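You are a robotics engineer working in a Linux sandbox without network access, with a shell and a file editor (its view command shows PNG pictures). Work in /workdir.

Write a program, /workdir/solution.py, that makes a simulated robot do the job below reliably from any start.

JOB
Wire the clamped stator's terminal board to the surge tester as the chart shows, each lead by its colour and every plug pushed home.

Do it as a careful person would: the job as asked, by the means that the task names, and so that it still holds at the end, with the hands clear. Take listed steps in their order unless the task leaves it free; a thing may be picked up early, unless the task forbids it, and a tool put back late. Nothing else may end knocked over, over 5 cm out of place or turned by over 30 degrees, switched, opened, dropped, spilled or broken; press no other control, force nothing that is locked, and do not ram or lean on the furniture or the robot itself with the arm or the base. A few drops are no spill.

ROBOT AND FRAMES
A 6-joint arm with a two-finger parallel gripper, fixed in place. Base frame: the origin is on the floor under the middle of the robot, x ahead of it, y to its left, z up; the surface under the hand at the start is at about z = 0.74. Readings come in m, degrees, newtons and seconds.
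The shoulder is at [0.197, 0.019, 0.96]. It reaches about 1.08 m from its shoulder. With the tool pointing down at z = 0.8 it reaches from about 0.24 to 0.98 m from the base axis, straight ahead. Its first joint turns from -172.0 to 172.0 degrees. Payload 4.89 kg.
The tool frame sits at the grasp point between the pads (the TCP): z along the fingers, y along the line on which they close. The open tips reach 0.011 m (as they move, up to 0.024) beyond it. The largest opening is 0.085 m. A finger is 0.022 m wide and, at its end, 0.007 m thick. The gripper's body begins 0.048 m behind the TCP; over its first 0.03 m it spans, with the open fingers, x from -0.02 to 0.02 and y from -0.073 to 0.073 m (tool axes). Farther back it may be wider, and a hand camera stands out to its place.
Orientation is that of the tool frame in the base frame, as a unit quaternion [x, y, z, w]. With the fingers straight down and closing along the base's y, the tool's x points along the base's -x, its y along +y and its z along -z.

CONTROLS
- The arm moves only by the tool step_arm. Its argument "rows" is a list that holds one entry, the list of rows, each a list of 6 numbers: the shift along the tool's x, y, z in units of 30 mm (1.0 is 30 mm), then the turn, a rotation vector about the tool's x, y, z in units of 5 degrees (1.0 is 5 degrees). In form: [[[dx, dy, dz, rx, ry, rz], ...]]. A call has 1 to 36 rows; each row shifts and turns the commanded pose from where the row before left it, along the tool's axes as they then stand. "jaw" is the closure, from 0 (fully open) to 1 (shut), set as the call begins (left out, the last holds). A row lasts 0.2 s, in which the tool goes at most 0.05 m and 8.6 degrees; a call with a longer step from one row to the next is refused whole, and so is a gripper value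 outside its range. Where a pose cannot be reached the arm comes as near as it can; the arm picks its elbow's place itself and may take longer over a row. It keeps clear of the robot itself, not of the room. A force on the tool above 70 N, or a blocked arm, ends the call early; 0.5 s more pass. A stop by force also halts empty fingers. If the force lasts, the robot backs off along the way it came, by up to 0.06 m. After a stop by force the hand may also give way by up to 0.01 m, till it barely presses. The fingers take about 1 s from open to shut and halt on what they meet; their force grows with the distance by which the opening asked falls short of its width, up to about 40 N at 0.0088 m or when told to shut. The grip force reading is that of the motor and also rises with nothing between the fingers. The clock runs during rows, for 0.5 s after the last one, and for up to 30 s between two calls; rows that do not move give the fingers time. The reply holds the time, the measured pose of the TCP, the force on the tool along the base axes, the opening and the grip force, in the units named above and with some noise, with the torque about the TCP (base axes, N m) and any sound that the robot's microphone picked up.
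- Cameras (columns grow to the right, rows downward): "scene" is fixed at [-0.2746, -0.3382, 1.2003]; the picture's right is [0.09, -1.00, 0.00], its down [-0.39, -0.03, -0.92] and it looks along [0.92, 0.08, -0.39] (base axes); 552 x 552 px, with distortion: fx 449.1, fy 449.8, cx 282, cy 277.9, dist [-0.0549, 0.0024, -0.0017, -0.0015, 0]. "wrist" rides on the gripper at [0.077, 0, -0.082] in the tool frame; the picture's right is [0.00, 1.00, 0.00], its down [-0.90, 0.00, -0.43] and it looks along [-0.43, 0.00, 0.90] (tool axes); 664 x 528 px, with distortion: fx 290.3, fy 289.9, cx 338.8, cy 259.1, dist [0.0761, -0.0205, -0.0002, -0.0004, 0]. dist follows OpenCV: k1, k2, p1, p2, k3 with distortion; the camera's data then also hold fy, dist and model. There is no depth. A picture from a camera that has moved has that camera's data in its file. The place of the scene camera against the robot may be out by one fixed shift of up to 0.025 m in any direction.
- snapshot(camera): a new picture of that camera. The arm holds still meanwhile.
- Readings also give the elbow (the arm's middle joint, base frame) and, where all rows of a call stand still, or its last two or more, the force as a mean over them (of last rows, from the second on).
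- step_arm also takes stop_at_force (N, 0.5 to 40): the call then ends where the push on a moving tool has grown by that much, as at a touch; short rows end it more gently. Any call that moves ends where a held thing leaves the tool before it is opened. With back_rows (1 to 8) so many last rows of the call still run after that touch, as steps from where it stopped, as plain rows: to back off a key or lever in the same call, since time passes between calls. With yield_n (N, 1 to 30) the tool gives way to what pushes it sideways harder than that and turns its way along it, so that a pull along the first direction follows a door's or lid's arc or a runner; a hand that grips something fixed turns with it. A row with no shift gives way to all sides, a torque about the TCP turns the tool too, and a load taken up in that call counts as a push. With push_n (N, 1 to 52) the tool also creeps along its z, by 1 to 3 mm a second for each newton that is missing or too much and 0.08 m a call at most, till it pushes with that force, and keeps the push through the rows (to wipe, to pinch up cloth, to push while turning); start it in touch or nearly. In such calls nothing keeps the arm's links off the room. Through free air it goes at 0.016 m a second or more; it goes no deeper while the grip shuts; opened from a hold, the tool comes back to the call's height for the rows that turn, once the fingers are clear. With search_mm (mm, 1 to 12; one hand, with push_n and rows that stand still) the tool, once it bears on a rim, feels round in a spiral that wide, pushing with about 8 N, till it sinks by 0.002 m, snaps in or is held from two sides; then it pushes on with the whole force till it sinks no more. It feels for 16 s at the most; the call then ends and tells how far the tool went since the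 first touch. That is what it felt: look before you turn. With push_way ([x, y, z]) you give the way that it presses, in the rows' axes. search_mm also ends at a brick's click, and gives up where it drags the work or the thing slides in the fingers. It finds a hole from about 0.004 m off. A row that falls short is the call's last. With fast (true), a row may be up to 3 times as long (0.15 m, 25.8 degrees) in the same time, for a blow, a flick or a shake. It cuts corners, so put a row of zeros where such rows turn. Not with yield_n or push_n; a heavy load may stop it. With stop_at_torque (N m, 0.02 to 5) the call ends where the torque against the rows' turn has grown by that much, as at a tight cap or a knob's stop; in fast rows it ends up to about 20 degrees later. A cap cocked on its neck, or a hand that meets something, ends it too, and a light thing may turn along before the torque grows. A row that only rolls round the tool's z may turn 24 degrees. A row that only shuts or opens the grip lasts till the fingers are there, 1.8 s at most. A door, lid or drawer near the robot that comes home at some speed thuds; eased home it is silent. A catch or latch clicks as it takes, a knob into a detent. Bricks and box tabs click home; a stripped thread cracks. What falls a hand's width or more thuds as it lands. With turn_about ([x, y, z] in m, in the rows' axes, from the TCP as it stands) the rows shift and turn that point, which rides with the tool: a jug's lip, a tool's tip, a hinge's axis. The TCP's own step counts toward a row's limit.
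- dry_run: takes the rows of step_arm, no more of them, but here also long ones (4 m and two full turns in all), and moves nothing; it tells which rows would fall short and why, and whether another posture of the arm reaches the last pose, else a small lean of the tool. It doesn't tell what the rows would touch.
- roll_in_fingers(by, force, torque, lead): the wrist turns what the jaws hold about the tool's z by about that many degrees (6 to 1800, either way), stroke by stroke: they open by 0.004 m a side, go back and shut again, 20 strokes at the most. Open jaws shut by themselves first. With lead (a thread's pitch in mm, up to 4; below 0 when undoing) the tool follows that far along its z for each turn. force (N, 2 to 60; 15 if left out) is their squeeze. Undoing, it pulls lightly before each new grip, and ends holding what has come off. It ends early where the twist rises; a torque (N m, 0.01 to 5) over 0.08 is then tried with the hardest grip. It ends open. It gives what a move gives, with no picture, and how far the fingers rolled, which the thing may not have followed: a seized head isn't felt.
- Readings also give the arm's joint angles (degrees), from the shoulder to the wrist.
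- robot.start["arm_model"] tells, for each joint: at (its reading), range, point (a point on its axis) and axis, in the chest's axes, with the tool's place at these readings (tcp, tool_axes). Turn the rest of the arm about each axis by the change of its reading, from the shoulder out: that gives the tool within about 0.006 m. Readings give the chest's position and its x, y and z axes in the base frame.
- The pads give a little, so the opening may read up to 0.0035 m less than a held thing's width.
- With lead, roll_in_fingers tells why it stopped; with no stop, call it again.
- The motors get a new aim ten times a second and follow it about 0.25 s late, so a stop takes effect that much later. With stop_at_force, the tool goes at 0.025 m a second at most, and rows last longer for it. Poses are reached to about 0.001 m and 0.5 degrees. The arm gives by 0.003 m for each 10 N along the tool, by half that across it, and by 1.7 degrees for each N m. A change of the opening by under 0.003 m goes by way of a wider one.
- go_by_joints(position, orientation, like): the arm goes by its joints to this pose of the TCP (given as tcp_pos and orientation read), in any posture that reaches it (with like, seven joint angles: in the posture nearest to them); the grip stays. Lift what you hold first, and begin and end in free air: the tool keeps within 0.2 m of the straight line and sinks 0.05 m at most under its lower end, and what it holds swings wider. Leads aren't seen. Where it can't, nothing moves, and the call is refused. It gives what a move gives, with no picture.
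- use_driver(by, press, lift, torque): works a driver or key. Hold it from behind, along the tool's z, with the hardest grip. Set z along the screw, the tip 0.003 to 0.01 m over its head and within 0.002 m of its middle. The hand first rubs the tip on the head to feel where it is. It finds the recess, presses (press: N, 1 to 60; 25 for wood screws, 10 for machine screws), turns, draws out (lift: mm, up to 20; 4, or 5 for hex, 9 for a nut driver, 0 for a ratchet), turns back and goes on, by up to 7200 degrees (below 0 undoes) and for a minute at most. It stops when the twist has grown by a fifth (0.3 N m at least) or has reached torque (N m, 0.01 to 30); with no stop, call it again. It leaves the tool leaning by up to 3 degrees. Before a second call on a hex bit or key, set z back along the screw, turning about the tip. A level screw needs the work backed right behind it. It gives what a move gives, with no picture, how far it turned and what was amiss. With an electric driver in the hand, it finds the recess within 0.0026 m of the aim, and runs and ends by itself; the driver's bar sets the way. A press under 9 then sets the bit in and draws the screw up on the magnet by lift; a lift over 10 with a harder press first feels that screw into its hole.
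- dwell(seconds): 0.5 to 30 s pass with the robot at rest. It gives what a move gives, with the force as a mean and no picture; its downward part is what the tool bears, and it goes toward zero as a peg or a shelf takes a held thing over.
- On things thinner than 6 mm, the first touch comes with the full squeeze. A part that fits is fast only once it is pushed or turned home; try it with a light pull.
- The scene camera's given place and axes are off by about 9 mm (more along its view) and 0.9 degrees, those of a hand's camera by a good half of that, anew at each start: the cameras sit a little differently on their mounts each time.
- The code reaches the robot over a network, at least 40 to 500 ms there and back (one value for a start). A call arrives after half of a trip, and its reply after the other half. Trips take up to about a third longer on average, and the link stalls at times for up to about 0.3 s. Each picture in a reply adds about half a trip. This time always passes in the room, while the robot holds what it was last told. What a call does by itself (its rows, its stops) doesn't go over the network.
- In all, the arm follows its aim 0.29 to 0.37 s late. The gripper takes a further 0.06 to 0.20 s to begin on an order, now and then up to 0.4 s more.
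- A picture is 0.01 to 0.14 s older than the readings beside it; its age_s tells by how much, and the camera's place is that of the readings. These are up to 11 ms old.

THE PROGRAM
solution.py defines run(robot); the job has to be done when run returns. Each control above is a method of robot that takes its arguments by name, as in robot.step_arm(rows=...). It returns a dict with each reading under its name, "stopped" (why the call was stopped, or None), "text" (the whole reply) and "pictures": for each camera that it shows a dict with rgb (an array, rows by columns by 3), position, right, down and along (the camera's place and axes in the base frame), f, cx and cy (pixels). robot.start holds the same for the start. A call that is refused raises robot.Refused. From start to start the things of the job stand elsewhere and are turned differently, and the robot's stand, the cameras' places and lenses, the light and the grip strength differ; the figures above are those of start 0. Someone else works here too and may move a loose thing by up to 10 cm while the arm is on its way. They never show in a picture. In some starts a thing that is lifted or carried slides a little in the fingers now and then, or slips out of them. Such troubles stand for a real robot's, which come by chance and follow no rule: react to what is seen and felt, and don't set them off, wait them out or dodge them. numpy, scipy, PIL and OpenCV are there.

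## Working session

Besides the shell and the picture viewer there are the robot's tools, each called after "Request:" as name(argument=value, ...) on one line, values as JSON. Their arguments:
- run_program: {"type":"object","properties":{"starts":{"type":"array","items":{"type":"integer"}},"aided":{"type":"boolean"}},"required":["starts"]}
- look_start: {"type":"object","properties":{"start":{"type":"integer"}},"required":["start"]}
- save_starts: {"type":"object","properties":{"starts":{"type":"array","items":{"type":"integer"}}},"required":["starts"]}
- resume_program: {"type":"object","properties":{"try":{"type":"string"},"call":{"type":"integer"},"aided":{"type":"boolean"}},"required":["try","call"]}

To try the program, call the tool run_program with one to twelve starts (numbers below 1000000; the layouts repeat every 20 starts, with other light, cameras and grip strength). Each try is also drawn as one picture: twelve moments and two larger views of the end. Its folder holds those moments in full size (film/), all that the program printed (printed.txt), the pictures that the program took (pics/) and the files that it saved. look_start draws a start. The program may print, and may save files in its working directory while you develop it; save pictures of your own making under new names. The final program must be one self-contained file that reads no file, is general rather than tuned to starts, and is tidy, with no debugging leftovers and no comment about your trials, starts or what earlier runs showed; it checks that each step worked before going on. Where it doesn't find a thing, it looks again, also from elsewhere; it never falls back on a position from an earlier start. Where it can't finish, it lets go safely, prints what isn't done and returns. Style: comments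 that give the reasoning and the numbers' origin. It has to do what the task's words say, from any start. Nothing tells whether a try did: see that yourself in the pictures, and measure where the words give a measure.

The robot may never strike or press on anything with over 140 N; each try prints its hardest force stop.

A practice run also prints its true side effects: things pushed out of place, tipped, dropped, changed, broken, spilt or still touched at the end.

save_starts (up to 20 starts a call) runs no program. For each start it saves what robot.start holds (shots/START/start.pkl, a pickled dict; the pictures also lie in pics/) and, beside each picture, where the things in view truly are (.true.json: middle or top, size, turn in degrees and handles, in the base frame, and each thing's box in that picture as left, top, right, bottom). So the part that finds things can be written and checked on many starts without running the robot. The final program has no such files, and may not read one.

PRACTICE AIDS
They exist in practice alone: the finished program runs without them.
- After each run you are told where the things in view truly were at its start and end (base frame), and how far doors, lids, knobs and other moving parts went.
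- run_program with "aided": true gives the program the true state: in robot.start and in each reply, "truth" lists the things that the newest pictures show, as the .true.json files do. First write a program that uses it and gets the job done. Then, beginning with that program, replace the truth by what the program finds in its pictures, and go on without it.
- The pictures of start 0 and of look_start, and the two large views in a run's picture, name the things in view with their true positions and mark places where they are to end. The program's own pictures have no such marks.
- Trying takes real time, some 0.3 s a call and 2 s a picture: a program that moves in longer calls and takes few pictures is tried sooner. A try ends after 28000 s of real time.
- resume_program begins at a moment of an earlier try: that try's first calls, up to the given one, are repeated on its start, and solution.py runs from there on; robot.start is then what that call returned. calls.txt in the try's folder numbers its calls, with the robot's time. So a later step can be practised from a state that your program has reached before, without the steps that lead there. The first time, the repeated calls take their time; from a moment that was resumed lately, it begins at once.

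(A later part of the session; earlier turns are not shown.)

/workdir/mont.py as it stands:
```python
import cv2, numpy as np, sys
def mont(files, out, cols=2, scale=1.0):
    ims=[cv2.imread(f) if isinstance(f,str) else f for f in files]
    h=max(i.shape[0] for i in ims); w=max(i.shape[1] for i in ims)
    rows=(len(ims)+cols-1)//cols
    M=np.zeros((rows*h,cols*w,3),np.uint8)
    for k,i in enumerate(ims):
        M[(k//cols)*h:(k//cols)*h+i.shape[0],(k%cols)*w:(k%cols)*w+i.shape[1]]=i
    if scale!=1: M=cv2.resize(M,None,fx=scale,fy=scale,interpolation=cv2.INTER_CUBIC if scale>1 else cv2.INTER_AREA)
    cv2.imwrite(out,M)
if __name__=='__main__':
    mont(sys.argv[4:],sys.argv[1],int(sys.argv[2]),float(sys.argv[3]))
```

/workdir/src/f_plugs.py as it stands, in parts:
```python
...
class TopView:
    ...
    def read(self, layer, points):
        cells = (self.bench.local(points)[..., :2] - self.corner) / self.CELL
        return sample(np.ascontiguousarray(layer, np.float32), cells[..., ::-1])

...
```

```bash
cd /workdir && cat src/c_sockets.py src/d_bench.py src/e_chart.py devwrap.py; cat nt.sh tl.py mkres.py pm.py t17.py; ls runs | tail -30
```

```text
# ---------------------------------------------------------------- sockets

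ROW_PITCH, COLUMN_PITCH, RING_RADIUS = 0.052, 0.044, 0.013
# Socket places on a panel as (away from the reader, to the reader's left), in reading order.
GRID = np.array([[r * ROW_PITCH, c * COLUMN_PITCH] for r in (0.5, -0.5) for c in (1, 0, -1)])


def grid_points(panel):
    """The six sockets of a panel given as (x, y, z, yaw)."""
    away, left = heading(panel[3]), heading(panel[3] + np.pi / 2)
    return panel[:3] + GRID[:, :1] * away + GRID[:, 1:] * left


def ring_centre(view, point, reach=0.003):
    """Pixel of the middle of the socket ring near `point`, from the ring's rim, or None."""
    image = view.rgb.astype(np.float32)
    angles = np.linspace(0, 2 * np.pi, 48, endpoint=False)
    spokes = np.c_[np.cos(angles), np.sin(angles), np.zeros(48)]
    centre = np.array(point, float)
    for span in (reach + 0.001, 0.002):
        radii = RING_RADIUS + np.arange(-span, span + 1e-9, 0.0002)
        uv = view.project(centre + spokes[:, None] * radii[None, :, None])
        if not view.inside(uv).all():
            return None
        slope = np.linalg.norm(np.gradient(cv2.GaussianBlur(sample(image, uv), (0, 0), sigmaX=1.5, sigmaY=0.01), axis=1), axis=2)
        weight = np.maximum(slope - 0.5 * slope.max(1, keepdims=True), 0) + 1e-9
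        weight *= np.abs(radii[None] - radii[slope.argmax(1)][:, None]) < 0.0012
        found = (weight * radii).sum(1) / weight.sum(1)
        A = np.c_[spokes[:, :2], np.ones(48)]
        w = np.ones(48)
        for _ in range(8):
            fit = np.linalg.lstsq(A * w[:, None], found * w, rcond=None)[0]
            miss = A @ fit - found
            w = 1 / np.sqrt(1 + (miss / 0.0003) ** 2)
        centre[:2] += fit[:2]
    if np.mean(np.abs(miss) < 0.0005) < 0.75 or abs(fit[2] - RING_RADIUS) > 0.0012:
        return None
    return view.project(centre)


def calibrate(sightings, panels):
    """Fit the hand camera's mount and both panels to ring pixels (view, panel number, socket, pixel)."""
    views = list({id(s[0]): s[0] for s in sightings}.values())
    groups = [(v, np.array([s[1] * 6 + s[2] for s in sightings if s[0] is v]),
               np.array([s[3] for s in sightings if s[0] is v])) for v in views]

    def misses(x):
        points = np.vstack([grid_points(x[6:10]), grid_points(x[10:14])])
        out = []
        for view, index, pixels in groups:
            view.set_mount(x[:6])
            out.append((view.project(points[index]) - pixels).ravel())
        # The mount is out by some 5 mm and half a degree; this only steadies what the views leave open.
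        return np.concatenate(out + [x[:3] / 0.02, x[3:6] / 0.035])

    fit = least_squares(misses, np.r_[np.zeros(6), panels[0], panels[1]], loss="soft_l1", f_scale=0.5, x_scale=0.01)
    rest = misses(fit.x)[:-6]
    return fit.x[:6], [fit.x[6:10], fit.x[10:14]], float(np.sqrt(np.mean(rest ** 2)))


def disc_kernel(inner, outer, cell):
    n = int(outer / cell) + 1
    r = np.hypot(*np.mgrid[-n:n + 1, -n:n + 1]) * cell
    kernel = ((r >= inner) & (r <= outer)).astype(np.float32)
    return kernel / kernel.sum()


def find_panels(view, z, base):
    """Likely places (x, y, z, yaw) of the stator board and of the tester, best first: grids of six discs at height z."""
    cell = 0.002
    xs, ys = np.arange(-0.7, 1.0, cell), np.arange(-1.0, 1.0, cell)
    plane = np.dstack([*np.meshgrid(xs, ys, indexing="ij"), np.full((len(xs), len(ys)), z)])
    uv = view.project(plane)
    top = np.log(sample(view.rgb.astype(np.float32), uv) + 12)
    # Colour counts double against brightness, since glare and shade change the brightness most.
    top += top - top.mean(2, keepdims=True)
    disc, around = disc_kernel(0.004, 0.010, cell), disc_kernel(0.015, 0.018, cell)
    mean = cv2.filter2D(top, -1, disc)
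    spread = np.sqrt(np.maximum(cv2.filter2D(top * top, -1, disc) - mean * mean, 0).sum(2))
    response = (np.linalg.norm(mean - cv2.filter2D(top, -1, around), axis=2) - 1.5 * spread) * view.inside(uv, 8)
    peaks = (response > 0.08) & (response == cv2.dilate(response, np.ones((11, 11))))
    spots, tints = plane[peaks][:, :2], mean[peaks]
    tints -= tints.mean(1, keepdims=True)
    found = {"board": [], "tester": []}
    gaps = np.linalg.norm(spots[:, None] - spots[None], axis=2)
    for i, j in zip(*np.nonzero(np.abs(gaps / (2 * COLUMN_PITCH) - 1) < 0.07)):
        yaw = bearing(spots[i] - spots[j]) - np.pi / 2
        # The labels are printed for a reader on the robot's side of the bench.
        if heading(yaw)[:2] @ (spots[i] - base[:2]) < 0:
            continue
        for row in (-0.5, 0.5):
            panel = np.r_[(spots[i] + spots[j]) / 2 + heading(yaw)[:2] * row * ROW_PITCH, z, yaw]
            offsets = np.linalg.norm(grid_points(panel)[:, None, :2] - spots[None], axis=2)
            hit = offsets.min(1) < 0.005
            if hit.sum() < 5:
                continue
            colours = tints[offsets.argmin(1)[hit]]
            if colours.std(0).max() > 0.45:
                found["tester"].append((hit.sum() - 100 * offsets.min(1)[hit].mean(), panel))
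            elif np.median(colours[:, 0] - colours[:, 2]) > 0.4:   # six brass rings
                found["board"].append((hit.sum() - 100 * offsets.min(1)[hit].mean(), panel))
    return [[panel for _, panel in sorted(found[k], key=lambda f: -f[0])] for k in ("board", "tester")]


def side_by_side(boards, testers):
    """The first board and tester that face the same way within a lead's span of each other, or None."""
    for board in boards:
        for tester in testers:
            apart = board[:3] - tester[:3]
            if abs(wrap(board[3] - tester[3])) < 0.2 and abs(apart @ heading(board[3])) < 0.04 and 0.14 < np.linalg.norm(apart) < 0.3:
                return [board, tester]
    return None

# ---------------------------------------------------------------- the bench

PANEL_HEIGHT = 0.0405   # of both socket panels over the table, by triangulation and by touch


class Bench:
    """The fixed things, in a frame between the two panels: u away from the reader, v to the left, h over the table."""

    def __init__(self, panels):
        self.sockets = np.vstack([grid_points(p) for p in panels])
        self.yaw = bearing(heading(panels[0][3]) + heading(panels[1][3]))
        self.away, self.left = heading(self.yaw), heading(self.yaw + np.pi / 2)
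        self.table = self.sockets[:, 2].mean() - PANEL_HEIGHT
        self.origin = np.r_[self.sockets[:, :2].mean(0), self.table]
        self.frame = np.array([self.away, self.left, UP])
        (bu, bv, _), (tu, tv, _) = (self.local(p[:3]) for p in panels)
        # Outlines (u from, u to, v from, v to, top) as triangulated from the hand camera, in metres from each panel.
        self.boxes = np.array([
            (bu - 0.062, bu + 0.062, bv - 0.079, bv + 0.079, PANEL_HEIGHT),   # terminal board
            (bu - 0.070, bu + 0.200, bv - 0.086, bv + 0.086, 0.007),          # its base plate
            (bu + 0.060, bu + 0.180, bv - 0.048, bv + 0.048, 0.098),          # stator and its tails
            (bu + 0.115, bu + 0.150, bv - 0.075, bv + 0.075, 0.090),          # clamps
            (tu - 0.062, tu + 0.062, tv - 0.079, tv + 0.079, PANEL_HEIGHT),   # tester's panel
            (tu + 0.060, tu + 0.182, tv - 0.079, tv + 0.079, 0.093),          # tester's housing
            *[(0.245 + 0.5 * h, 0.5, -0.25, 0.23, h + 0.06) for h in np.arange(0, 0.3, 0.06)]])   # leaning chart

    def local(self, points):
        return (np.asarray(points) - self.origin) @ self.frame.T

    def at(self, u, v, h=0.0):
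        return self.origin + np.array([u, v, h]) @ self.frame

    def room(self, points, boxes=None):
        """Distance from points to the nearest fixed thing on the table."""
        boxes = self.boxes if boxes is None else boxes
        p = self.local(points)[..., None, :]
        du = np.maximum(boxes[:, 0] - p[..., 0], p[..., 0] - boxes[:, 1])
        dv = np.maximum(boxes[:, 2] - p[..., 1], p[..., 1] - boxes[:, 3])
        gaps = np.stack([du, dv, p[..., 2] - boxes[:, 4]], -1)
        return (np.linalg.norm(np.maximum(gaps, 0), axis=-1) + np.minimum(gaps.max(-1), 0)).min(-1)

    def hides(self, eye, points):
        """Whether a fixed thing stands between the eye and each point."""
        eye, way = self.local(eye), self.local(points) - self.local(eye)
        way[np.abs(way) < 1e-9] = 1e-9
        hidden = np.zeros(way.shape[:-1], bool)
        for u0, u1, v0, v1, top in self.boxes:
            a, b = ((np.array(corner) - eye) / way for corner in ((u0, v0, -1), (u1, v1, top)))
            hidden |= np.minimum(a, b).max(-1) < np.minimum(np.maximum(a, b).min(-1), 1)
        return hidden

# ---------------------------------------------------------------- colours and the chart

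COLOURS = ("red", "yellow", "blue", "green", "white", "black")


def ramp(x, low, high):
    return np.clip((x - low) / (high - low), 0, 1)


def likeness(rgb, ground):
    """How much each pixel looks like each lead's colour (0 to 1, last axis in the order of COLOURS).

    The four hues go by their excess over the other channels, which shade hardly changes; each ramp begins
    above what the bench's greys, the blue housing and the cream board give.  White and black go by
    brightness against `ground`."""
    r, g, b = np.moveaxis(np.asarray(rgb, np.float32), -1, 0)
    top = np.maximum(np.maximum(r, g), b) + 8
    plain = ramp((top - 8 - np.minimum(np.minimum(r, g), b)) / (top + 25), 0.26, 0.16)
    light = (r + g + b) / 3 / ground
    return np.stack([ramp((r - np.maximum(g, b)) / top, 0.15, 0.5),
                     ramp((np.minimum(r, g) - b) / top, 0.17, 0.48),
                     ramp((b - np.maximum(r, g)) / top, 0.2, 0.4),
                     ramp((g - np.maximum(r, b)) / top, 0.08, 0.3),
                     ramp(light, 1.08, 1.3) * plain,
                     ramp(light, 0.72, 0.52) * plain], -1)


def name_colours(six):
    """One colour name for each of six patches that show the six colours, and the worst patch's likeness."""
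    six = np.asarray(six, float)
    like = likeness(six, 0.62 * six.mean(1).max())
    index = linear_sum_assignment(-like)[1]
    return [COLOURS[i] for i in index], like[np.arange(6), index].min()


def read_chart(view, bench):
    """The colours of the chart's left and right group of six discs, each in reading order, or None."""
    smooth = cv2.GaussianBlur(view.rgb.astype(np.float32), (0, 0), 1.0)
    slope = np.linalg.norm(np.concatenate(np.gradient(smooth, axis=(0, 1)), -1), axis=-1)
    # The card stands behind the units and leans back; a rough plane is enough to tell rows, columns and roundness.
    foot, rise = bench.at(0.26, 0), unit(UP + 0.5 * bench.away)
    normal = np.cross(bench.left, rise)
    discs = []
    for limit in (6, 9, 4, 13):
        count, labels, stats, _ = cv2.connectedComponentsWithStats((slope < limit).astype(np.uint8), connectivity=4)
        for k in np.flatnonzero((stats[:, 4] > 120) & (stats[:, 4] < 4000)):
            pixels = np.argwhere(labels == k)[:, ::-1]
            rays = view.rays(pixels)
            on_card = view.pos + rays * ((foot - view.pos) @ normal / (rays @ normal))[:, None] - foot
            flat = np.c_[on_card @ -bench.left, on_card @ rise]
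            across = 4 * np.sqrt(np.linalg.eigvalsh(np.cov(flat.T)))
            filled = len(pixels) / (4 * np.pi * np.sqrt(np.linalg.det(np.cov(pixels.T))) + 1e-9)
            middle = flat.mean(0)
            if (filled > 0.975 and across[0] > max(0.025, 0.7 * across[1]) and across[1] < 0.07 and middle[1] > 0.03
                    and all(np.linalg.norm(middle - d[0]) > 0.02 for d in discs)):
                discs.append((middle, np.median(view.rgb[labels == k], axis=0)))
        if len(discs) >= 12:
            break
    if len(discs) != 12:
        return None
    discs.sort(key=lambda d: d[0][0])
    groups = []
    for group in (discs[:6], discs[6:]):
        group.sort(key=lambda d: -d[0][1])
        names, worst = name_colours([d[1] for row in (group[:3], group[3:]) for d in sorted(row, key=lambda d: d[0][0])])
        if worst < 0.4:
            return None
        groups.append(names)
    return groups

# ---- development wrapper
import json as _json, pickle as _pickle
np.set_printoptions(precision=4, suppress=True, linewidth=220)
_SKIP=('time_s','tcp_pos','orientation','wrist_force','wrist_torque','width','gripper_force','joint angles','elbow','chest position','chest axes',"joints allow a turn about the tool's z of",'truth','mean force')
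class _Spy:
    def __init__(s,robot):
        s._r=robot; s.start=robot.start; s.Refused=robot.Refused; s.n=0; s.pics=0; s.last=robot.start; s.truth=robot.start.get('truth')
        s.f=open('log.jsonl','w'); s.notes=open('notes.txt','w'); s.told=[]
    def __getattr__(s,name):
        fn=getattr(s._r,name)
        def call(**kw):
            r=fn(**kw); s.n+=1
            rec={k:v for k,v in r.items() if k not in('pictures','text')}
            rec['call']=s.n; rec['name']=name; rec['kw']={k:v for k,v in kw.items() if k!='rows'}
            if 'rows' in kw: rec['nrows']=len(kw['rows'][0])
            if r.get('truth') is not None: s.truth=r['truth']
            if name=='snapshot':
                s.pics+=1; rec['pic']=s.pics; rec['position']=list(r['pictures'][kw['camera']]['position'])
            elif 'tcp_pos' in r:
                s.last=r
                extra=[l for l in r['text'].split('\n') if l.split(':')[0] not in _SKIP]
                rec['extra']=extra
                extra=[e[:70] for e in extra if not e.startswith('stop') and e not in s.told]
                s.told+=[e for e in extra if e.startswith('hardest')]
                if extra or r['stopped']: note('  ~',(r['stopped'] or '')[:60],extra)
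            s.f.write(_json.dumps(rec,default=lambda o:np.asarray(o).tolist())+'\n'); s.f.flush()
            return r
        return call
_SPY=None
def note(*a):
    print(f'[{_SPY.n} p{_SPY.pics} t{_SPY.last["time_s"]}]',*[round(float(x),4) if isinstance(x,(float,np.floating)) else x for x in a],file=_SPY.notes,flush=True)
_run=run
def run(robot):
    global _SPY
    _SPY=_Spy(robot)
    _run(_SPY)
#!/bin/bash
# nt.sh RUN [from to]: notes without noise
grep -v -E "~  \['stops so far[^']*'\]$|~  \['heard: snap'\]" runs/$1/notes.txt | sed -E "s/'stops so far[^']*'//; s/stopped in row ([0-9]+): the force on the tool changed by as much a/force row \1/; s/  +/ /g; s/([0-9]\.[0-9]{3})[0-9]/\1/g" | awk -v a=${2:-0} -v b=${3:-99999} '{n=substr($1,2)+0; if(n>=a&&n<=b)print}' | cut -c1-170
import json,sys
from dev import *
# tl.py RUN colour from to : truth of a colour's plugs in the bench frame
run='runs/'+sys.argv[1]; M,b=runsurvey(run); prev=None
for l in open(run+'/log.jsonl'):
    r=json.loads(l)
    if int(sys.argv[3])<=r['call']<=int(sys.argv[4]) and 'tcp_pos' in r:
        s=' '.join('%s y%d t%d'%((b.local(t['centre'])*1000).round().astype(int),np.degrees(wrap(np.radians(t['yaw']-90)-b.yaw)),t['tilt']) for t in r.get('truth') or [] if t['name']==sys.argv[2]+' plug')
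        print(r['call'],'tcp',(b.local(r['tcp_pos'])*1000).round().astype(int),'F',r['wrist_force'],'w',round(r['width']*1000,1),s if s!=prev else '',(r['stopped'] or '')[:16],r.get('heard',''))
        prev=s
import sys,re
from dev import *
# mkres.py RUN : header that restores the survey of a run
run='runs/'+sys.argv[1]; t=notes(run); l=[l for l in t.split('\n') if ' survey ' in l][0]
g=[np.array(x.replace(',',' ').split(),float).tolist() for x in re.findall(r'\[([^\[\]]*)\]',l)[1:4]]
import pickle; st=pickle.load(open('shots/%d/start.pkl'%(int(sys.argv[1].split('start')[1])%20),'rb'))
print('_M=np.array(%r); _P=[np.array(%r),np.array(%r)]'%tuple(g))
print('_AM=%r'%json.loads(json.dumps(st['arm_model'],default=lambda o:np.asarray(o).tolist())))
print('''def _restore(cls,robot):
    robot.start.setdefault('arm_model',_AM); J=cls(robot); J.arm.mount=_M; J.bench=Bench(_P); return J
_WANT=['green','black','white','red','yellow','blue','red','yellow','blue','black','white','green']''')
import sys
from dev import *
# pm.py run cols scale crop(x0,y0,x1,y1 or -) picnumbers...
run='runs/'+sys.argv[1]; P=runpics(run); ims=[]
for k in sys.argv[5:]:
    im=cv2.imread(P[int(k)-1][0]+'.png')
    if sys.argv[4]!='-':
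        x0,y0,x1,y1=map(int,sys.argv[4].split(',')); im=im[y0:y1,x0:x1].copy()
    cv2.putText(im,k,(3,16),0,0.6,(255,0,255),2); ims.append(im)
mont(ims,'v/a.png',int(sys.argv[2]),float(sys.argv[3]))
import json,sys,re
from dev import *
# insertion errors: true plug (at the pose 24 mm above) against the surveyed socket and against the true socket
for run in sys.argv[1:]:
    run='runs/'+run; M,b=runsurvey(run); L=[json.loads(l) for l in open(run+'/log.jsonl')]; C={r['call']:r for r in L}
    last=[r for r in L if r.get('truth')]
    homes={}
    for r in last:
        for c,p,y,t in trueplugs(r['truth']):
            d=np.linalg.norm((b.sockets-p)[:,:2],axis=1)
            if d.min()<0.003 and p[2]<0.7945 and t<2: homes.setdefault(d.argmin(),[]).append(p-b.sockets[d.argmin()])
    print(run,'socket err board',(np.mean([np.mean(homes[k],0) for k in homes if k<6],0)*1000).round(2),'tester',(np.mean([np.mean(homes[k],0) for k in homes if k>=6],0)*1000).round(2))
    col=None;first=False
    for l in notes(run).split('\n'):
        w=l.split()
        if len(w)>5 and w[3]=='==': col,s=w[4],int(w[5])
        if len(w)>5 and w[3]=='plan': pl=w[5:8]
        if len(w)>5 and w[3]=='held': first=True; hs=l.split(']')[3:5]
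        if len(w)>5 and w[3]=='in' and first:
            first=False; n=int(w[0][1:]); r=C[n-1]; P=[(np.linalg.norm(p-b.sockets[s]),p,t) for c,p,y,t in trueplugs(r['truth']) if c==col]
            v=np.array(re.findall(r'\[([^\[\]]*)\]',l)[1].split(),float)
            if P and min(P,key=lambda q:q[0])[0]<0.06:
                _,p,t=min(P,key=lambda q:q[0]); R=Rot.from_quat(r['orientation']).as_matrix(); f=unit(R[:,2]*[1,1,0]); sd=np.cross(UP,f)
                e=(p-b.sockets[s])*1000-((np.array(r['tcp_pos'])-np.array(C[n]['tcp_pos']))*1000+v)
                print('  ',col[:3],s,pl,'inhand err fwd %.1f side %.1f up %.1f tilt %d'%(e@f,e@sd,e[2]-13,t),'tcp err fwd %.1f side %.1f'%(v@f,v@sd),'h %.0f'%v[2])
002_start1
003_start0
004_start0
005_start0
006_start1
006_start14
006_start15
006_start17
006_start3
006_start9
007_start9
008_start9
009_start0
009_start12
010_start0
010_start12
010_start4
010_start6
011_start12
012_start0
012_start1
012_start12
012_start17
012_start2
012_start4
```

View /workdir/start0/pics/000_scene.png

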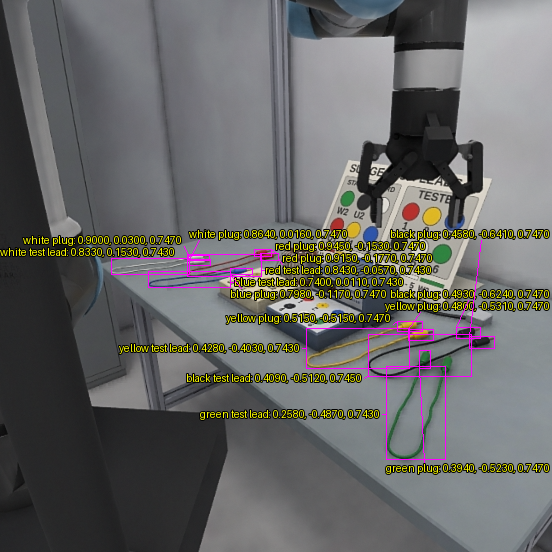

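```bash
cd /workdir && ls runs/012_start0 runs/012_start0/film; cat dev.py | head -80; ./nt.sh 012_start0 | head -120; cat runs/012_start0/printed.txt | tail -20
```

```text
runs/012_start0:
calls.txt
film
film.png
log.jsonl
notes.txt
pics
printed.txt
solution.py

runs/012_start0/film:
00_0s.png
01_45s.png
02_84s.png
03_108s.png
04_155s.png
05_219s.png
06_312s.png
07_442s.png
08_621s.png
09_729s.png
10_853s.png
11_977s.png
import json,glob,os,sys
for f in sorted(glob.glob('/workdir/src/[a-y]_*.py')): exec(compile(open(f).read(),f,'exec'))
np.set_printoptions(precision=4,suppress=True,linewidth=200)
def loadpic(stem):
    d=json.load(open(stem+'.json')); d['rgb']=cv2.imread(stem+'.png')[:,:,::-1].copy(); return d
def save(name,rgb,scale=1):
    if scale!=1: rgb=cv2.resize(rgb,None,fx=scale,fy=scale,interpolation=cv2.INTER_CUBIC)
    cv2.imwrite(name,rgb[:,:,::-1] if rgb.ndim==3 else rgb)
from mont import mont
import re
def runpics(run):
    """list of (stem, truth, last reading) for each snapshot of a run"""
    stems=[f[:-4] for f in sorted(glob.glob(run+'/pics/*.png')) if '/000_' not in f]
    out=[];last=None;rd=None
    for l in open(run+'/log.jsonl'):
        r=json.loads(l)
        if r.get('truth') is not None: last=r['truth']
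        if 'tcp_pos' in r: rd=r
        if r['name']=='snapshot' and len(out)<len(stems): out.append((stems[len(out)],last,rd))
    return out
def notes(run):
    return open(run+('/notes.txt' if os.path.exists(run+'/notes.txt') else '/printed.txt')).read()
def note(*a): pass
def runsurvey(run):
    t=notes(run)
    l=[l for l in t.split('\n') if ' survey ' in l][0]
    g=re.findall(r'\[([^\[\]]*)\]',l)
    f=lambda s:np.array(s.replace(',',' ').split(),float)
    return f(g[1]),Bench([f(g[2]),f(g[3])])
def getview(item,M):
    stem,T,rd=item
    v=View(loadpic(stem),M)
    v.tool=(np.array(rd['tcp_pos']),Rot.from_quat(rd['orientation']).as_matrix())
    v.hand=hand_in_picture(v,v.tool,rd['width']); return v
def trueplugs(T):
    return [(t['name'].split()[0],np.array(t['centre']),t['yaw'],t['tilt']) for t in (T or []) if t['name'].endswith('plug')]
def drawplug(im,v,p,col=(255,0,255),k=1):
    for q in v.project(outline(p.face,p.way,v.pos)[0]):
        cv2.circle(im,tuple(((q+0.5)*k-0.5).round().astype(int)),1,col,-1)
[9 p4 t20.8] survey 48 0.08 [-0.002 0.000 0.001 -0.001 -0.007 -0.004] [array([ 0.645, -0.188, 0.780, -0.786]), array([ 0.514, -0.320, 0.780, -0.786])]
[17 p8 t44.9] == blue 5 2 2 0
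[17 p8 t44.9] plan 0.132 -1 30.0 50.0 [0.068 0.244 0.007]
[19 p9 t51.7] near 1.0 [0.162 0.265 0.091] 0.009
[22 p9 t58.7] grip 0.014 [ 0.187 -1.687 -0.145] [ 0.15 0.02 -0.19]
[26 p11 t66.8] held [ 0.003 -0. 0.035] [0.502 0. 0.864] -1.145 [-0.679 -0.2 -1.224]
[29 p11 t75.2] in [-0.249 0.030 5.711] [ 0.54 -1.25 3.24]
[30 p11 t78.0] home [-0.449 -0.069 -1.288] [-1.43 -0.27 14.54] snap
[36 p12 t94.8] == blue 8 1 0 0
[36 p12 t94.8] move [-0.002 0.219 0.007] [-0.03 0.27 0.007] -5.594 -1 0 0.261
[38 p13 t101.3] near 1.0 [-0.041 -0.032 -0.114] -0.015
[41 p13 t108.0] grip 0.015 [-0.070 0.207 1.321] [-0.29 0.1 0.17]
[47 p14 t118.4] == blue 8 1 1 0
[47 p14 t118.4] plan 0.184 -1 35.0 50.0 [-0.020 0.283 0.007]
[49 p15 t124.2] near 1.0 [-0.573 -0.153 0.393] 0.018
[52 p15 t131.2] grip 0.015 [-0.902 -0.318 -0.720] [-0.27 0.15 -0.16]
[56 p17 t140.8] held [ 0.007 -0. 0.037] [0.571 0. 0.820] 0.573 [-0.813 -0.5 -0.280]
[59 p17 t149.4] in [-1.054 -0.100 6.389] [ 0.81 -0.68 2.93]
[60 p17 t152.2] home [-1.054 -0.200 -0.710] [ 0.94 0.13 13.3 ] snap
[68 p19 t172.3] == yellow 7 2 0 0
[68 p19 t172.3] move [ 0.123 -0.264 0.007] [ 0.12 -0.3 0.007] 3.208 -1 0 0.261
[70 p20 t178.0] near 1.0 [-0.405 0.720 -0.089] -0.016
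[73 p20 t184.9] grip 0.014 [ 0.129 0.715 -0.752] [0.09 0.09 0.01]
[75 p20 t189.0] ~ force row 5 []
[79 p21 t194.8] == yellow 7 2 1 0
[79 p21 t194.8] plan 0.132 -1 30.0 -50.0 [ 0.137 -0.306 0.007]
[81 p22 t200.8] near 1.0 [-0.446 0.613 0.074] 0.006
[84 p22 t207.8] grip 0.014 [ 0.178 0.318 -0.392] [0.08 0.21 0.1 ]
[88 p24 t216.7] held [0.004 0. 0.037] [0.500 0. 0.865] 0.0 [-0.550 0.5 -0.952]
[91 p24 t227.3] in [-0.34 -0.256 6.285] [ 2.94 -2.8 2.59]
[92 p24 t230.1] home [ 0.06 -0.056 -1.414] [ 1. -2.97 13.49] snap
[98 p25 t246.5] == yellow 4 1 0 0
[98 p25 t246.5] move [-0.012 -0.211 0.007] [-0.03 -0.27 0.007] 3.158 -1 0 0.0
[100 p26 t254.7] near 0.909 [-0.485 -0.361 0.364] 0.029
[103 p26 t261.8] grip 0.014 [-1.386 -0.540 2.244] [-1.85 -0.19 5.59]
[105 p26 t266.0] ~ force row 4 []
[109 p27 t273.4] == yellow 4 1 1 0
[109 p27 t273.4] plan 0.708 -1 45.0 -50.0 [-0.025 -0.289 0.007]
[111 p28 t281.2] near 1.0 [0.415 0.514 0.386] 0.004
[114 p28 t288.1] grip 0.014 [0.171 0.460 0.328] [-0.01 -0.13 0.06]
[118 p30 t297.9] held [ 0.009 -0. 0.036] [ 0.705 -0. 0.708] 0.573 [-0.498 0.4 -0.491]
[121 p30 t307.3] in [-0.358 0.524 6.496] [ 0.26 -0.19 2.45]
[122 p30 t310.1] home [-0.258 0.924 -1.003] [ 3.12 -0.41 14.51] snap
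[130 p32 t330.9] == red 3 2 2 0
[130 p32 t330.9] plan 0.812 -1 30.0 80.0 [0.195 0.290 0.007]
[132 p33 t336.4] near 1.0 [-0.359 0.470 0.135 ] 0.005
[135 p33 t343.5] grip 0.014 [-0.447 1.5 -1.054] [0.05 0.16 0.57]
[139 p35 t351.6] held [0.005 0. 0.038] [0.497 0. 0.867] -2.291 [-0.508 -0.8 -0.975]
[142 p35 t362.0] in [-0.147 -0.559 5.887] [-0.04 0.29 3.3 ]
[143 p35 t364.9] home [-0.047 -1.059 -1.012] [-2.85 0.72 14.43] snap
[149 p36 t380.8] == red 6 1 1 0
[149 p36 t380.8] plan 1.072 -1 35.0 -50.0 [0.088 0.348 0.007]
[151 p37 t386.8] near 1.0 [-0.497 0.101 0.434] 0.015
[154 p37 t393.7] grip 0.014 [-0.66 0.801 -0.595] [-0.31 -0.15 -0.11]
[158 p39 t402.2] held [0.007 0. 0.037] [ 0.574 -0. 0.818] -0.573 [-0.623 0.3 -0.906]
[161 p39 t412.7] in [0.131 0.614 5.549] [0.14 0.27 4.21]
[162 p39 t415.6] home [-0.068 0.714 -0.750] [-0.46 -0.61 14.25] snap
[170 p41 t436.2] == green 11 2 2 0
[170 p41 t436.2] plan 0.132 -1 30.0 -50.0 [ 0.069 -0.314 0.007]
[172 p42 t442.3] near 1.0 [-0.314 -0.375 0.201] 0.017
[175 p42 t449.2] grip 0.014 [-1.027 0.512 0.416] [-0.22 0.01 0.08]
[179 p44 t457.3] held [0.004 0. 0.038] [0.501 0. 0.865] -1.145 [-0.532 0.6 -0.962]
[182 p44 t467.1] ~ force row 8 []
[182 p44 t467.1] in [0.364 0.002 8.276] [-0.7 0.9 -3.6]
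[183 p44 t470.4] home [ 0.764 0.102 -0.623] [-0.53 2.23 9.93] snap
[184 p44 t472.2] home [ 0.864 0.202 -0.823] [-2.72 1.75 18.03] snap
[190 p45 t488.8] == green 0 1 1 0
[190 p45 t488.8] plan 1.068 -1 30.0 -20.0 [ 0.075 -0.372 0.007]
[192 p46 t494.1] near 1.0 [-0.290 0.285 0.289] 0.015
[195 p46 t501.1] grip 0.015 [ 0.792 -0.843 0.705] [ 0.23 -0.29 0.62]
[200 p48 t512.2] held [0.003 0. 0.037 ] [ 0.497 -0. 0.867] -1.145 [-0.528 0.4 -0.965]
[203 p48 t522.8] in [-0.865 0.940 7.420] [-0.52 -0.73 2.37]
[204 p48 t525.7] home [-0.465 0.840 -0.979] [-2.15 -1.41 9.62] snap
[205 p48 t527.5] home [-0.265 0.640 -1.079] [-3.23 1.03 13.56] snap
[213 p50 t549.2] == black 9 1 0 0
[213 p50 t549.2] move [ 0.03 -0.240 0.007] [ 0.03 -0.3 0.007] 7.634 -1 0 0.261
[215 p51 t556.0] near 0.939 [-0.408 -0.142 0.052 ] -0.009
[218 p51 t563.0] grip 0.014 [ 0.773 -0.389 -0.623] [ 0.1 -0.04 -0.29]
[224 p52 t573.4] == black 9 1 1 0
[224 p52 t573.4] plan 0.132 -1 30.0 -50.0 [ 0.040 -0.309 0.007]
[226 p53 t579.3] near 1.0 [-0.345 0.169 0.597] 0.015
[229 p53 t586.4] grip 0.014 [ 0.978 -0.800 0.81 ] [-0.08 -0.09 0.25]
[233 p55 t595.5] held [0.002 0. 0.037] [ 0.494 -0. 0.869 ] -1.145 [-0.334 0.3 -0.615]
[236 p55 t605.9] in [-0.237 0.887 6.451] [ 0.47 -3.29 3.64]
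[237 p55 t608.7] home [-0.237 0.887 -0.448] [ 0.02 -1.55 12.88] snap
[245 p57 t631.1] == black 1 1 0 0
[245 p57 t631.1] move [-0.128 -0.121 0.007] [-0.12 -0.18 0.007] 69.628 -1 0 0.261
[247 p58 t639.1] near 0.939 [ 0.852 -0.310 0.159] 0.000
[250 p58 t646.1] grip 0.015 [ 0.652 -0.334 -0.739] [ 0.07 -0.07 0.05]
[256 p59 t659.5] == black 1 1 0 0
[256 p59 t659.5] move [-0.128 -0.041 0.007] [-0.12 0.06 0.007] 0.861 -1 0 0.261
[258 p60 t665.4] near 0.727 [-0.015 -0.136 0.070] 0.023
[261 p60 t672.5] grip 0.014 [-0.384 -1.310 -1.078] [ 0.15 -0.09 0.1 ]
[266 p60 t682.9] ~ stopped in row 6: the force on the tool passed its limit at []
[266 p60 t682.9] trouble the arm was stopped on its way: stopped in row 6: the force on the tool passed its limit at 97 N (the readings are from after the stop); the comm
[270 p61 t689.0] == black 1 1 1 1
[270 p61 t689.0] plan 1.372 -1 35.0 -10.0 [-0.105 0.069 0.007]
[272 p62 t694.8] near 0.969 [-0.108 0.092 0.293] 0.013
[275 p62 t701.5] grip 0.014 [0.195 0.618 0.872] [ 0.17 -0.16 0.11]
[279 p64 t709.6] held [0.005 0. 0.037] [0.576 0. 0.817] -0.573 [-0.397 0.3 -0.576 ]
[282 p64 t719.8] in [-0.183 0.590 7.278] [-3. -0.69 3.31]
[283 p64 t722.6] ~ ['heard: snap', ]
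[283 p64 t722.6] home [-0.483 0.590 0.078] [-2.03 -0.46 14.11] snap
[291 p66 t743.3] == white 2 2 2 0
[291 p66 t743.3] plan 1.465 1 35.0 70.0 [0.036 0.421 0.007]
[296 p67 t761.6] near 1.0 [-0.070 0.209 0.184] 0.004
[299 p67 t768.6] grip 0.014 [ 0.652 -0.443 -0.429] [-0.14 0.05 0.18]
[303 p69 t777.5] held [0.006 0. 0.036] [ 0.574 -0. 0.818] -1.145 [-0.557 -0.5 -0.830]
[306 p69 t787.1] ~ force row 6 []
[306 p69 t787.1] in [ 0.970 0.185 14.630] [-0.8 0.3 0.3]
[307 p69 t806.0] ~ ['the tool went since the first touch: [-0.003, -0.002, -0.005]', ]
[307 p69 t806.0] felt [-3.729 -2.814 0.330] [-0.22 0.75 6.84]
[308 p69 t808.5] home [-3.929 -3.114 -0.369] [13.7 1.75 21.43] 
[309 p69 t811.1] rake 0 [ 15.32 -4.12 -18.1 ]
[311 p70 t813.1] ~ force row 3 []
[315 p71 t817.8] ~ force row 4 []
[315 p71 t817.8] in [ 0.170 -0.414 14.530] [0.5 0.3 0.1]
[316 p71 t835.2] ~ ['the tool went since the first touch: [-0.000, -0.005, -0.003]', ]
[316 p71 t835.2] felt [-1.129 -5.614 10.830] [-0.42 -0.01 7.55]
[321 p73 t841.1] held [ 0.006 -0.000 0.036] [ 0.574 -0. 0.818] -26.929 [-2.177 0. -1.103]
black lead: the arm was stopped on its way: stopped in row 6: the force on the tool passed its limit at 97 N (the readings are from after the stop); the commanded pose is now the measured one
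white lead: the plug has slid in the fingers
missing [] snap
```

View /workdir/runs/012_start0/film.png

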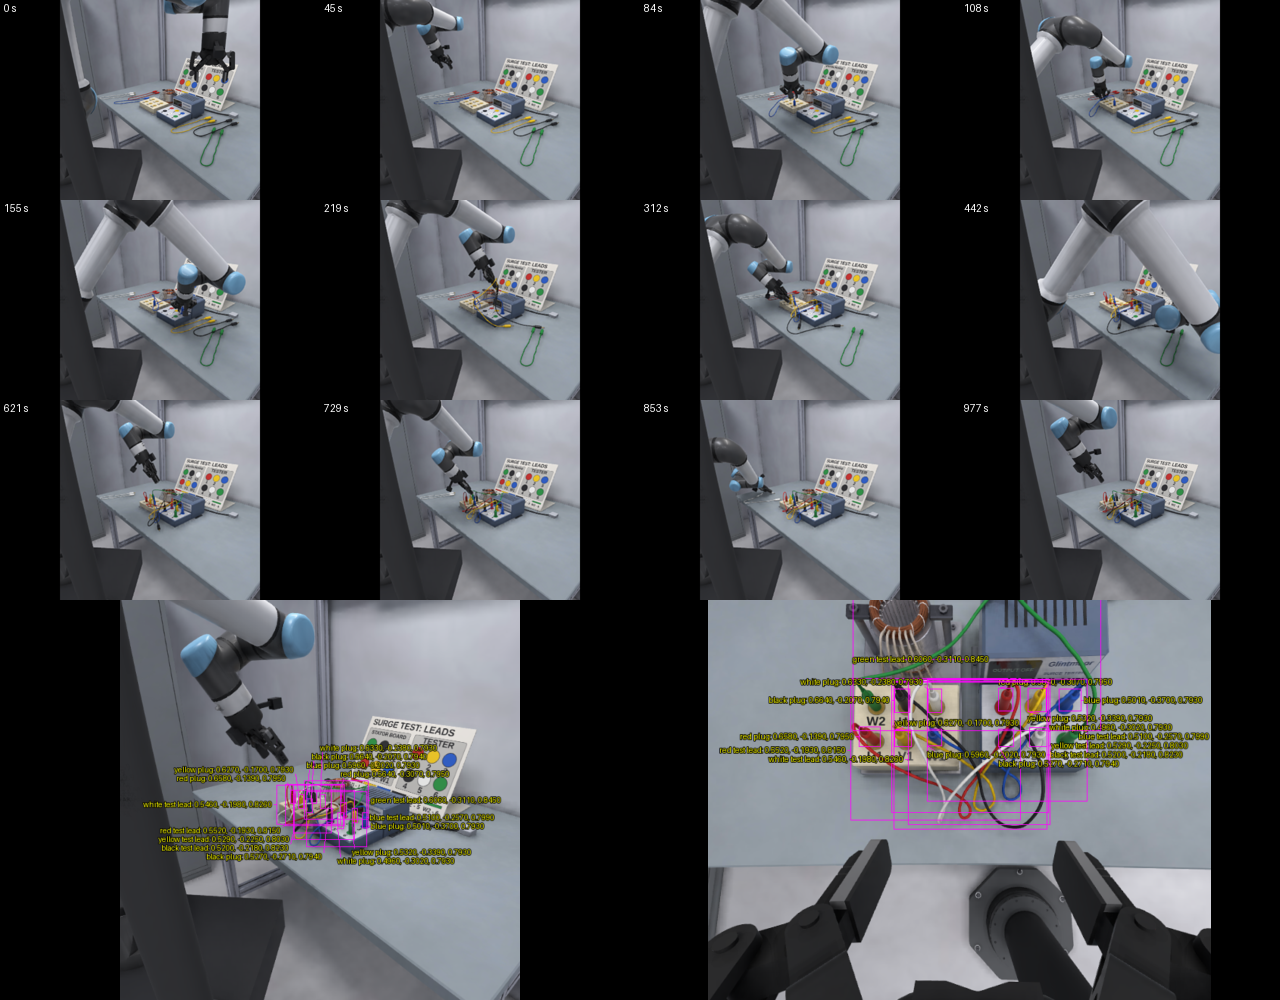

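```bash
cd /workdir && ./nt.sh 012_start0 321 999; python3 t17.py 012_start0 012_start1 012_start12 | cut -c1-150; nproc; free -g
```

```text
[321 p73 t841.1] held [ 0.006 -0.000 0.036] [ 0.574 -0. 0.818] -26.929 [-2.177 0. -1.103]
[324 p73 t852.5] ~ force row 8 []
[324 p73 t852.5] trouble the plug has slid in the fingers
[328 p74 t858.6] == white 2 2 2 1
[328 p74 t858.6] plan 1.065 1 35.0 70.0 [0.000 0.267 0.007]
[330 p75 t863.1] near 0.969 [0.206 0.487 0.242] 0.004
[333 p75 t870.2] grip 0.014 [ 0.180 -0.604 -0.984] [0.39 0.28 0.17]
[337 p77 t878.9] held [ 0.006 -0. 0.036] [0.572 0. 0.819] 0.0 [-0.63 -0.4 -0.901]
[340 p77 t889.5] in [-0.275 -0.758 6.013] [-2.27 -0.3 2.59]
[341 p77 t892.4] ~ ['heard: snap', ]
[341 p77 t892.4] home [-0.275 -0.458 -1.186] [-3.3 -1.26 11.33] snap
[342 p77 t894.3] home [-0.275 -0.658 -1.286] [-4.75 1.46 16.97] snap
[348 p78 t911.2] == white 10 1 1 0
[348 p78 t911.2] plan 1.577 -1 30.0 10.0 [-0.008 0.331 0.007]
[352 p79 t929.1] near 1.0 [-0.090 0.126 0.403] 0.009
[355 p79 t936.2] grip 0.014 [-1.103 -0.605 -0.575] [ 0.14 0.42 -0.16]
[359 p81 t945.9] held [ 0.005 -0. 0.037] [0.499 0. 0.866] -4.010 [-0.493 0. 0.128]
[362 p81 t956.3] in [-0.470 0.763 6.511] [-2.55 1.62 2.96]
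[363 p81 t959.2] ~ ['heard: snap', ]
[363 p81 t959.2] home [-0.270 0.663 -0.688] [-3.08 -0.07 14.13] snap
runs/012_start0 socket err board [-0.3   0.04 12.3 ] tester [-0.01 -0.17 12.45]
   blu 5 ['-1', '30.0', '50.0'] inhand err fwd -0.9 side 0.6 up 0.2 tilt 1 tcp err fwd -0.2 side 0.0 h 6
   blu 8 ['-1', '35.0', '50.0'] inhand err fwd 0.3 side 0.2 up -0.2 tilt 1 tcp err fwd -1.1 side -0.0 h 6
   yel 7 ['-1', '30.0', '-50.0'] inhand err fwd -0.8 side -0.3 up 0.8 tilt 1 tcp err fwd 0.3 side -0.3 h 6
   yel 4 ['-1', '45.0', '-50.0'] inhand err fwd 0.9 side -0.4 up 0.2 tilt 0 tcp err fwd -0.5 side -0.4 h 6
   red 3 ['-1', '30.0', '80.0'] inhand err fwd -0.1 side 0.8 up -0.3 tilt 1 tcp err fwd -0.4 side -0.4 h 6
   red 6 ['-1', '35.0', '-50.0'] inhand err fwd 0.6 side 0.2 up -0.2 tilt 0 tcp err fwd -0.6 side 0.1 h 6
   bla 9 ['-1', '30.0', '-50.0'] inhand err fwd 0.5 side -0.3 up -0.2 tilt 1 tcp err fwd -0.9 side -0.3 h 6
   bla 1 ['-1', '35.0', '-10.0'] inhand err fwd 0.3 side -0.4 up 0.1 tilt 1 tcp err fwd -0.6 side 0.2 h 7
   whi 2 ['1', '35.0', '70.0'] inhand err fwd 0.4 side 0.9 up -0.3 tilt 1 tcp err fwd 1.0 side -0.2 h 15
   whi 2 ['1', '35.0', '70.0'] inhand err fwd 0.5 side -0.1 up 0.6 tilt 0 tcp err fwd -0.6 side -0.6 h 6
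   whi 10 ['-1', '30.0', '10.0'] inhand err fwd 0.9 side 0.5 up 0.2 tilt 1 tcp err fwd -0.8 side 0.3 h 7
runs/012_start1 socket err board [ 0.3   1.1  12.54] tester [ 1.13  0.23 12.6 ]
   yel 7 ['-1', '30.0', '-50.0'] inhand err fwd 0.6 side 1.1 up 0.3 tilt 1 tcp err fwd -0.9 side 0.4 h 6
   yel 4 ['-1', '30.0', '-20.0'] inhand err fwd 0.4 side 0.8 up 0.6 tilt 0 tcp err fwd 0.3 side -0.2 h 8
   blu 5 ['-1', '30.0', '50.0'] inhand err fwd 0.5 side 0.1 up 0.4 tilt 1 tcp err fwd 0.1 side -0.2 h 7
   blu 8 ['-1', '45.0', '50.0'] inhand err fwd 0.2 side 0.1 up -0.3 tilt 1 tcp err fwd -0.5 side 0.1 h 7
   gre 0 ['-1', '35.0', '50.0'] inhand err fwd -0.6 side -0.1 up -0.1 tilt 0 tcp err fwd -0.3 side 0.6 h 6
   red 3 ['-1', '30.0', '80.0'] inhand err fwd 0.0 side -0.3 up 0.1 tilt 1 tcp err fwd 0.5 side 0.5 h 6
   red 6 ['-1', '30.0', '-40.0'] inhand err fwd 0.1 side 0.4 up 0.1 tilt 1 tcp err fwd -1.0 side 0.3 h 8
   whi 2 ['1', '35.0', '70.0'] inhand err fwd -0.1 side 0.2 up 0.3 tilt 1 tcp err fwd 1.2 side 0.3 h 6
   whi 10 ['-1', '35.0', '-50.0'] inhand err fwd -0.3 side -0.2 up -1.0 tilt 1 tcp err fwd -0.1 side 0.6 h 7
   bla 9 ['-1', '45.0', '-50.0'] inhand err fwd 0.6 side 0.7 up 0.0 tilt 3 tcp err fwd 0.1 side 0.2 h 6
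   bla 1 ['-1', '30.0', '-10.0'] inhand err fwd 0.0 side 0.3 up 0.3 tilt 0 tcp err fwd -0.9 side 0.7 h 7
runs/012_start12 socket err board [-0.8   0.09 12.1 ] tester [-0.52  0.27 12.3 ]
   blu 5 ['-1', '30.0', '50.0'] inhand err fwd 0.2 side 0.7 up 0.3 tilt 1 tcp err fwd -0.6 side 0.2 h 7
   blu 8 ['-1', '30.0', '50.0'] inhand err fwd 0.8 side -0.8 up 1.9 tilt 1 tcp err fwd -0.3 side 0.7 h 6
   yel 7 ['-1', '30.0', '-50.0'] inhand err fwd 0.8 side -0.6 up 0.4 tilt 0 tcp err fwd -0.2 side -0.4 h 6
   yel 4 ['-1', '45.0', '-40.0'] inhand err fwd 0.2 side -1.1 up 0.4 tilt 1 tcp err fwd -0.6 side -0.7 h 6
   red 6 ['-1', '35.0', '-50.0'] inhand err fwd 0.3 side -0.4 up 0.3 tilt 1 tcp err fwd -0.6 side 0.2 h 7
   red 3 ['-1', '45.0', '-30.0'] inhand err fwd 0.3 side 0.0 up 0.3 tilt 0 tcp err fwd -1.2 side -0.3 h 6
   whi 2 ['-1', '35.0', '70.0'] inhand err fwd 0.4 side -0.1 up 0.7 tilt 0 tcp err fwd -0.7 side -0.1 h 5
   whi 10 ['-1', '45.0', '-50.0'] inhand err fwd -2.8 side -1.0 up -0.0 tilt 0 tcp err fwd 0.5 side 0.3 h 15
   bla 9 ['-1', '30.0', '-50.0'] inhand err fwd 0.3 side -0.7 up 0.1 tilt 1 tcp err fwd -0.7 side -0.6 h 7
   bla 1 ['-1', '40.0', '-10.0'] inhand err fwd 1.0 side -0.2 up -0.2 tilt 1 tcp err fwd 0.2 side -0.4 h 14
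2
               total        used        free      shared  buff/cache   available
Mem:               3           0           3           0           0           3
Swap:              0           0           0
```

```bash
cd /workdir && cat t12.py; cat t11.py | head -40; grep -h -o '"heard": "[^"]*"' runs/*/log.jsonl | sort | uniq -c; grep -h '"name": "snapshot"' runs/012_start0/log.jsonl | head -1 | cut -c1-100; grep -h '"name": "snapshot"' runs/012_start0/log.jsonl | head -1 | python3 -c "import json,sys; print(list(json.loads(sys.stdin.read()).keys()))"; cat t15.py | head -40
```

```text
from dev import *
import dev,pickle,itertools,sys,time
D=pickle.load(open('held.pkl','rb')); rng=np.random.default_rng(0)
G=[list(g) for _,g in itertools.groupby(D,key=lambda d:(d['run'],d['grp']))]
def test(sel,verbose):
  E=[]
  for g in G:
    S=[(lambda v:(v,v.tool))(getview(g[i]['item'],g[i]['M'])) for i in sel]; held=g[0]['held']; tr=g[1]['true'] or (0,0,0,0)
    th=np.arctan2(held[1][0],held[1][2]); dt=rng.uniform(-.4,.4); da=rng.uniform(-.005,.005)
    w=np.array([np.sin(th+dt),0,np.cos(th+dt)]); h=(held[0]-held[1]*BODY/2+held[1]*da+w*BODY/2,w)
    x,sc=plug_between_fingers(S,h)
    w2=np.array([np.sin(th+dt+x[0]),0,np.cos(th+dt+x[0])]); f=h[0]-w*BODY/2+w2*(BODY/2+x[1])+np.cross([0,1,0],w2)*x[2]
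    ab=np.cross([0,1,0],held[1]); tip=f+w2*PIN-(held[0]+held[1]*PIN)
    e=(np.degrees(dt+x[0]),(tip@held[1]-tr[0])*1000,(tip@ab-tr[1])*1000,sc); E.append(e) if (g[0]['run'][-2:],g[0]['k']) not in (('t0',14),('t6',35)) else print('   slip',np.round(e,1)) if verbose else 0
    if verbose and (abs(e[0])>3 or abs(e[2])>2): print(g[0]['run'][-7:],g[0]['k'],g[0]['col'],np.round(e,1),tr[2])
  E=np.array(E); print(sel,'med',np.median(E,0).round(1),'mad',np.median(np.abs(E-np.median(E,0)),0).round(1),'bad',(np.abs(E[:,0])>4).sum(),'min',E[:,3].min().round(1))

for cap,pw,sp in ((0.08,0.6,0.0004),(0.15,0.5,0.0004),(0.05,1,0.0003)):
    dev.CAP,dev.PW,dev.SP=cap,pw,sp; print(cap,pw,sp); test([0,1],cap==0.08); test([1],0)
from dev import *
import pickle
for run,k,col,sv in (('010_start0',30,'black',-.3),('010_start4',15,'green',-.3),('010_start4',71,'green',-.3)):
    run='runs/'+run; M,b=runsurvey(run); P=runpics(run); v=getview(P[k-1],M)
    top=TopView(v,b,RADIUS,b.at(0,sv),0.33); 
    like=top.like[...,COLOURS.index(col)]
    print(col,like.max(),[(round(p.quality,2),b.local(p.face).round(2),round(fit_plug([v],p,lambda f,w:[(f[2]-p.face[2])/.001,w[2]/.03]).quality,2)) for p in top.plugs(col)])
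    print([(c,v.project(x).round(),v.rgb[tuple(v.project(x).astype(int)[::-1])]) for c,x,_,_ in trueplugs(P[k-1][1]) if c==col and v.inside(v.project(x))])
run='runs/010_start4'; M,b=runsurvey(run)
st=pickle.load(open('shots/4/start.pkl','rb')); kin=Kinematics(st,1)
for l in open(run+'/log.jsonl'):
    r=json.loads(l)
    if r['call']==115:
        q=np.radians(np.delete(r['joint angles'],2)); print(r['joint angles'],b.local(np.array(r['elbow'])),b.local(kin.forward(q)[2][0]),b.local(kin.base),kin.upper,kin.fore,kin.offset,kin.wrist,kin.tool)
      1 "heard": "pop"
    107 "heard": "snap"
{"stopped": null, "taken": "", "truth": [{"name": "red test lead", "centre": [0.843, -0.057, 0.743],
['stopped', 'taken', 'truth', 'call', 'name', 'kw', 'pic', 'position']
from dev import *
import pickle,time,sys
exec(open('src/z_run.py').read())
def note(*a): print(*[np.round(x,3) if isinstance(x,(float,np.floating,np.ndarray)) else x for x in a])
import dev; dev.note=note
class R: pass
class Stop(Exception): pass
def stop(*a,**k): raise Stop
ims=[]
for run,k,col,sv,st in (('010_start12',51,'white',.3,{3:'red',6:'red',4:'yellow',5:'blue',9:'black',10:'white',11:'green'}),('010_start12',52,'yellow',-.3,{3:'red',6:'red',4:'yellow',5:'blue',9:'black',10:'white',11:'green'}),('010_start4',16,'blue',.3,{}),('010_start4',16,'white',.3,{}),('010_start4',15,'black',-.3,{}),('010_start0',30,'yellow',-.3,{})):
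    r=R(); r.start=pickle.load(open('shots/%s/start.pkl'%run.split('start')[1],'rb')); J=Job(r)
    M,b=runsurvey('runs/'+run); J.bench=b; J.standing=st; J.arm.kin=J.arm.postures[0]; v=getview(runpics('runs/'+run)[k-1],M)
    J.look_at=lambda *a,**k:v; J.grip_plug=J.grip_cable=stop
    t=time.time(); _,plugs,dbt=J.overview(b.at(0,sv)); print(col,[(p.colour,round(p.quality,2)) for p in plugs],[(p.colour) for p in dbt],round(time.time()-t,1))
    im=v.rgb.copy(); top=TopView(v,b,0.002,b.at(0,sv),0.33)
    for p in plugs:
        for q in v.project(top.trace(p)): cv2.circle(im,tuple(q.round().astype(int)),1,(255,0,255),-1)
    ims.append(im[:,:,::-1])
    for bc in (False,True):
        t=time.time()
        try: J.shift([p for p in plugs if p.colour==col],[p for p in plugs if p.colour!=col],v,bc)
        except Stop: pass
        except Trouble as e: print(e)
        print('  t',round(time.time()-t,1))
mont(ims,'v/a.png',3,0.8)
```

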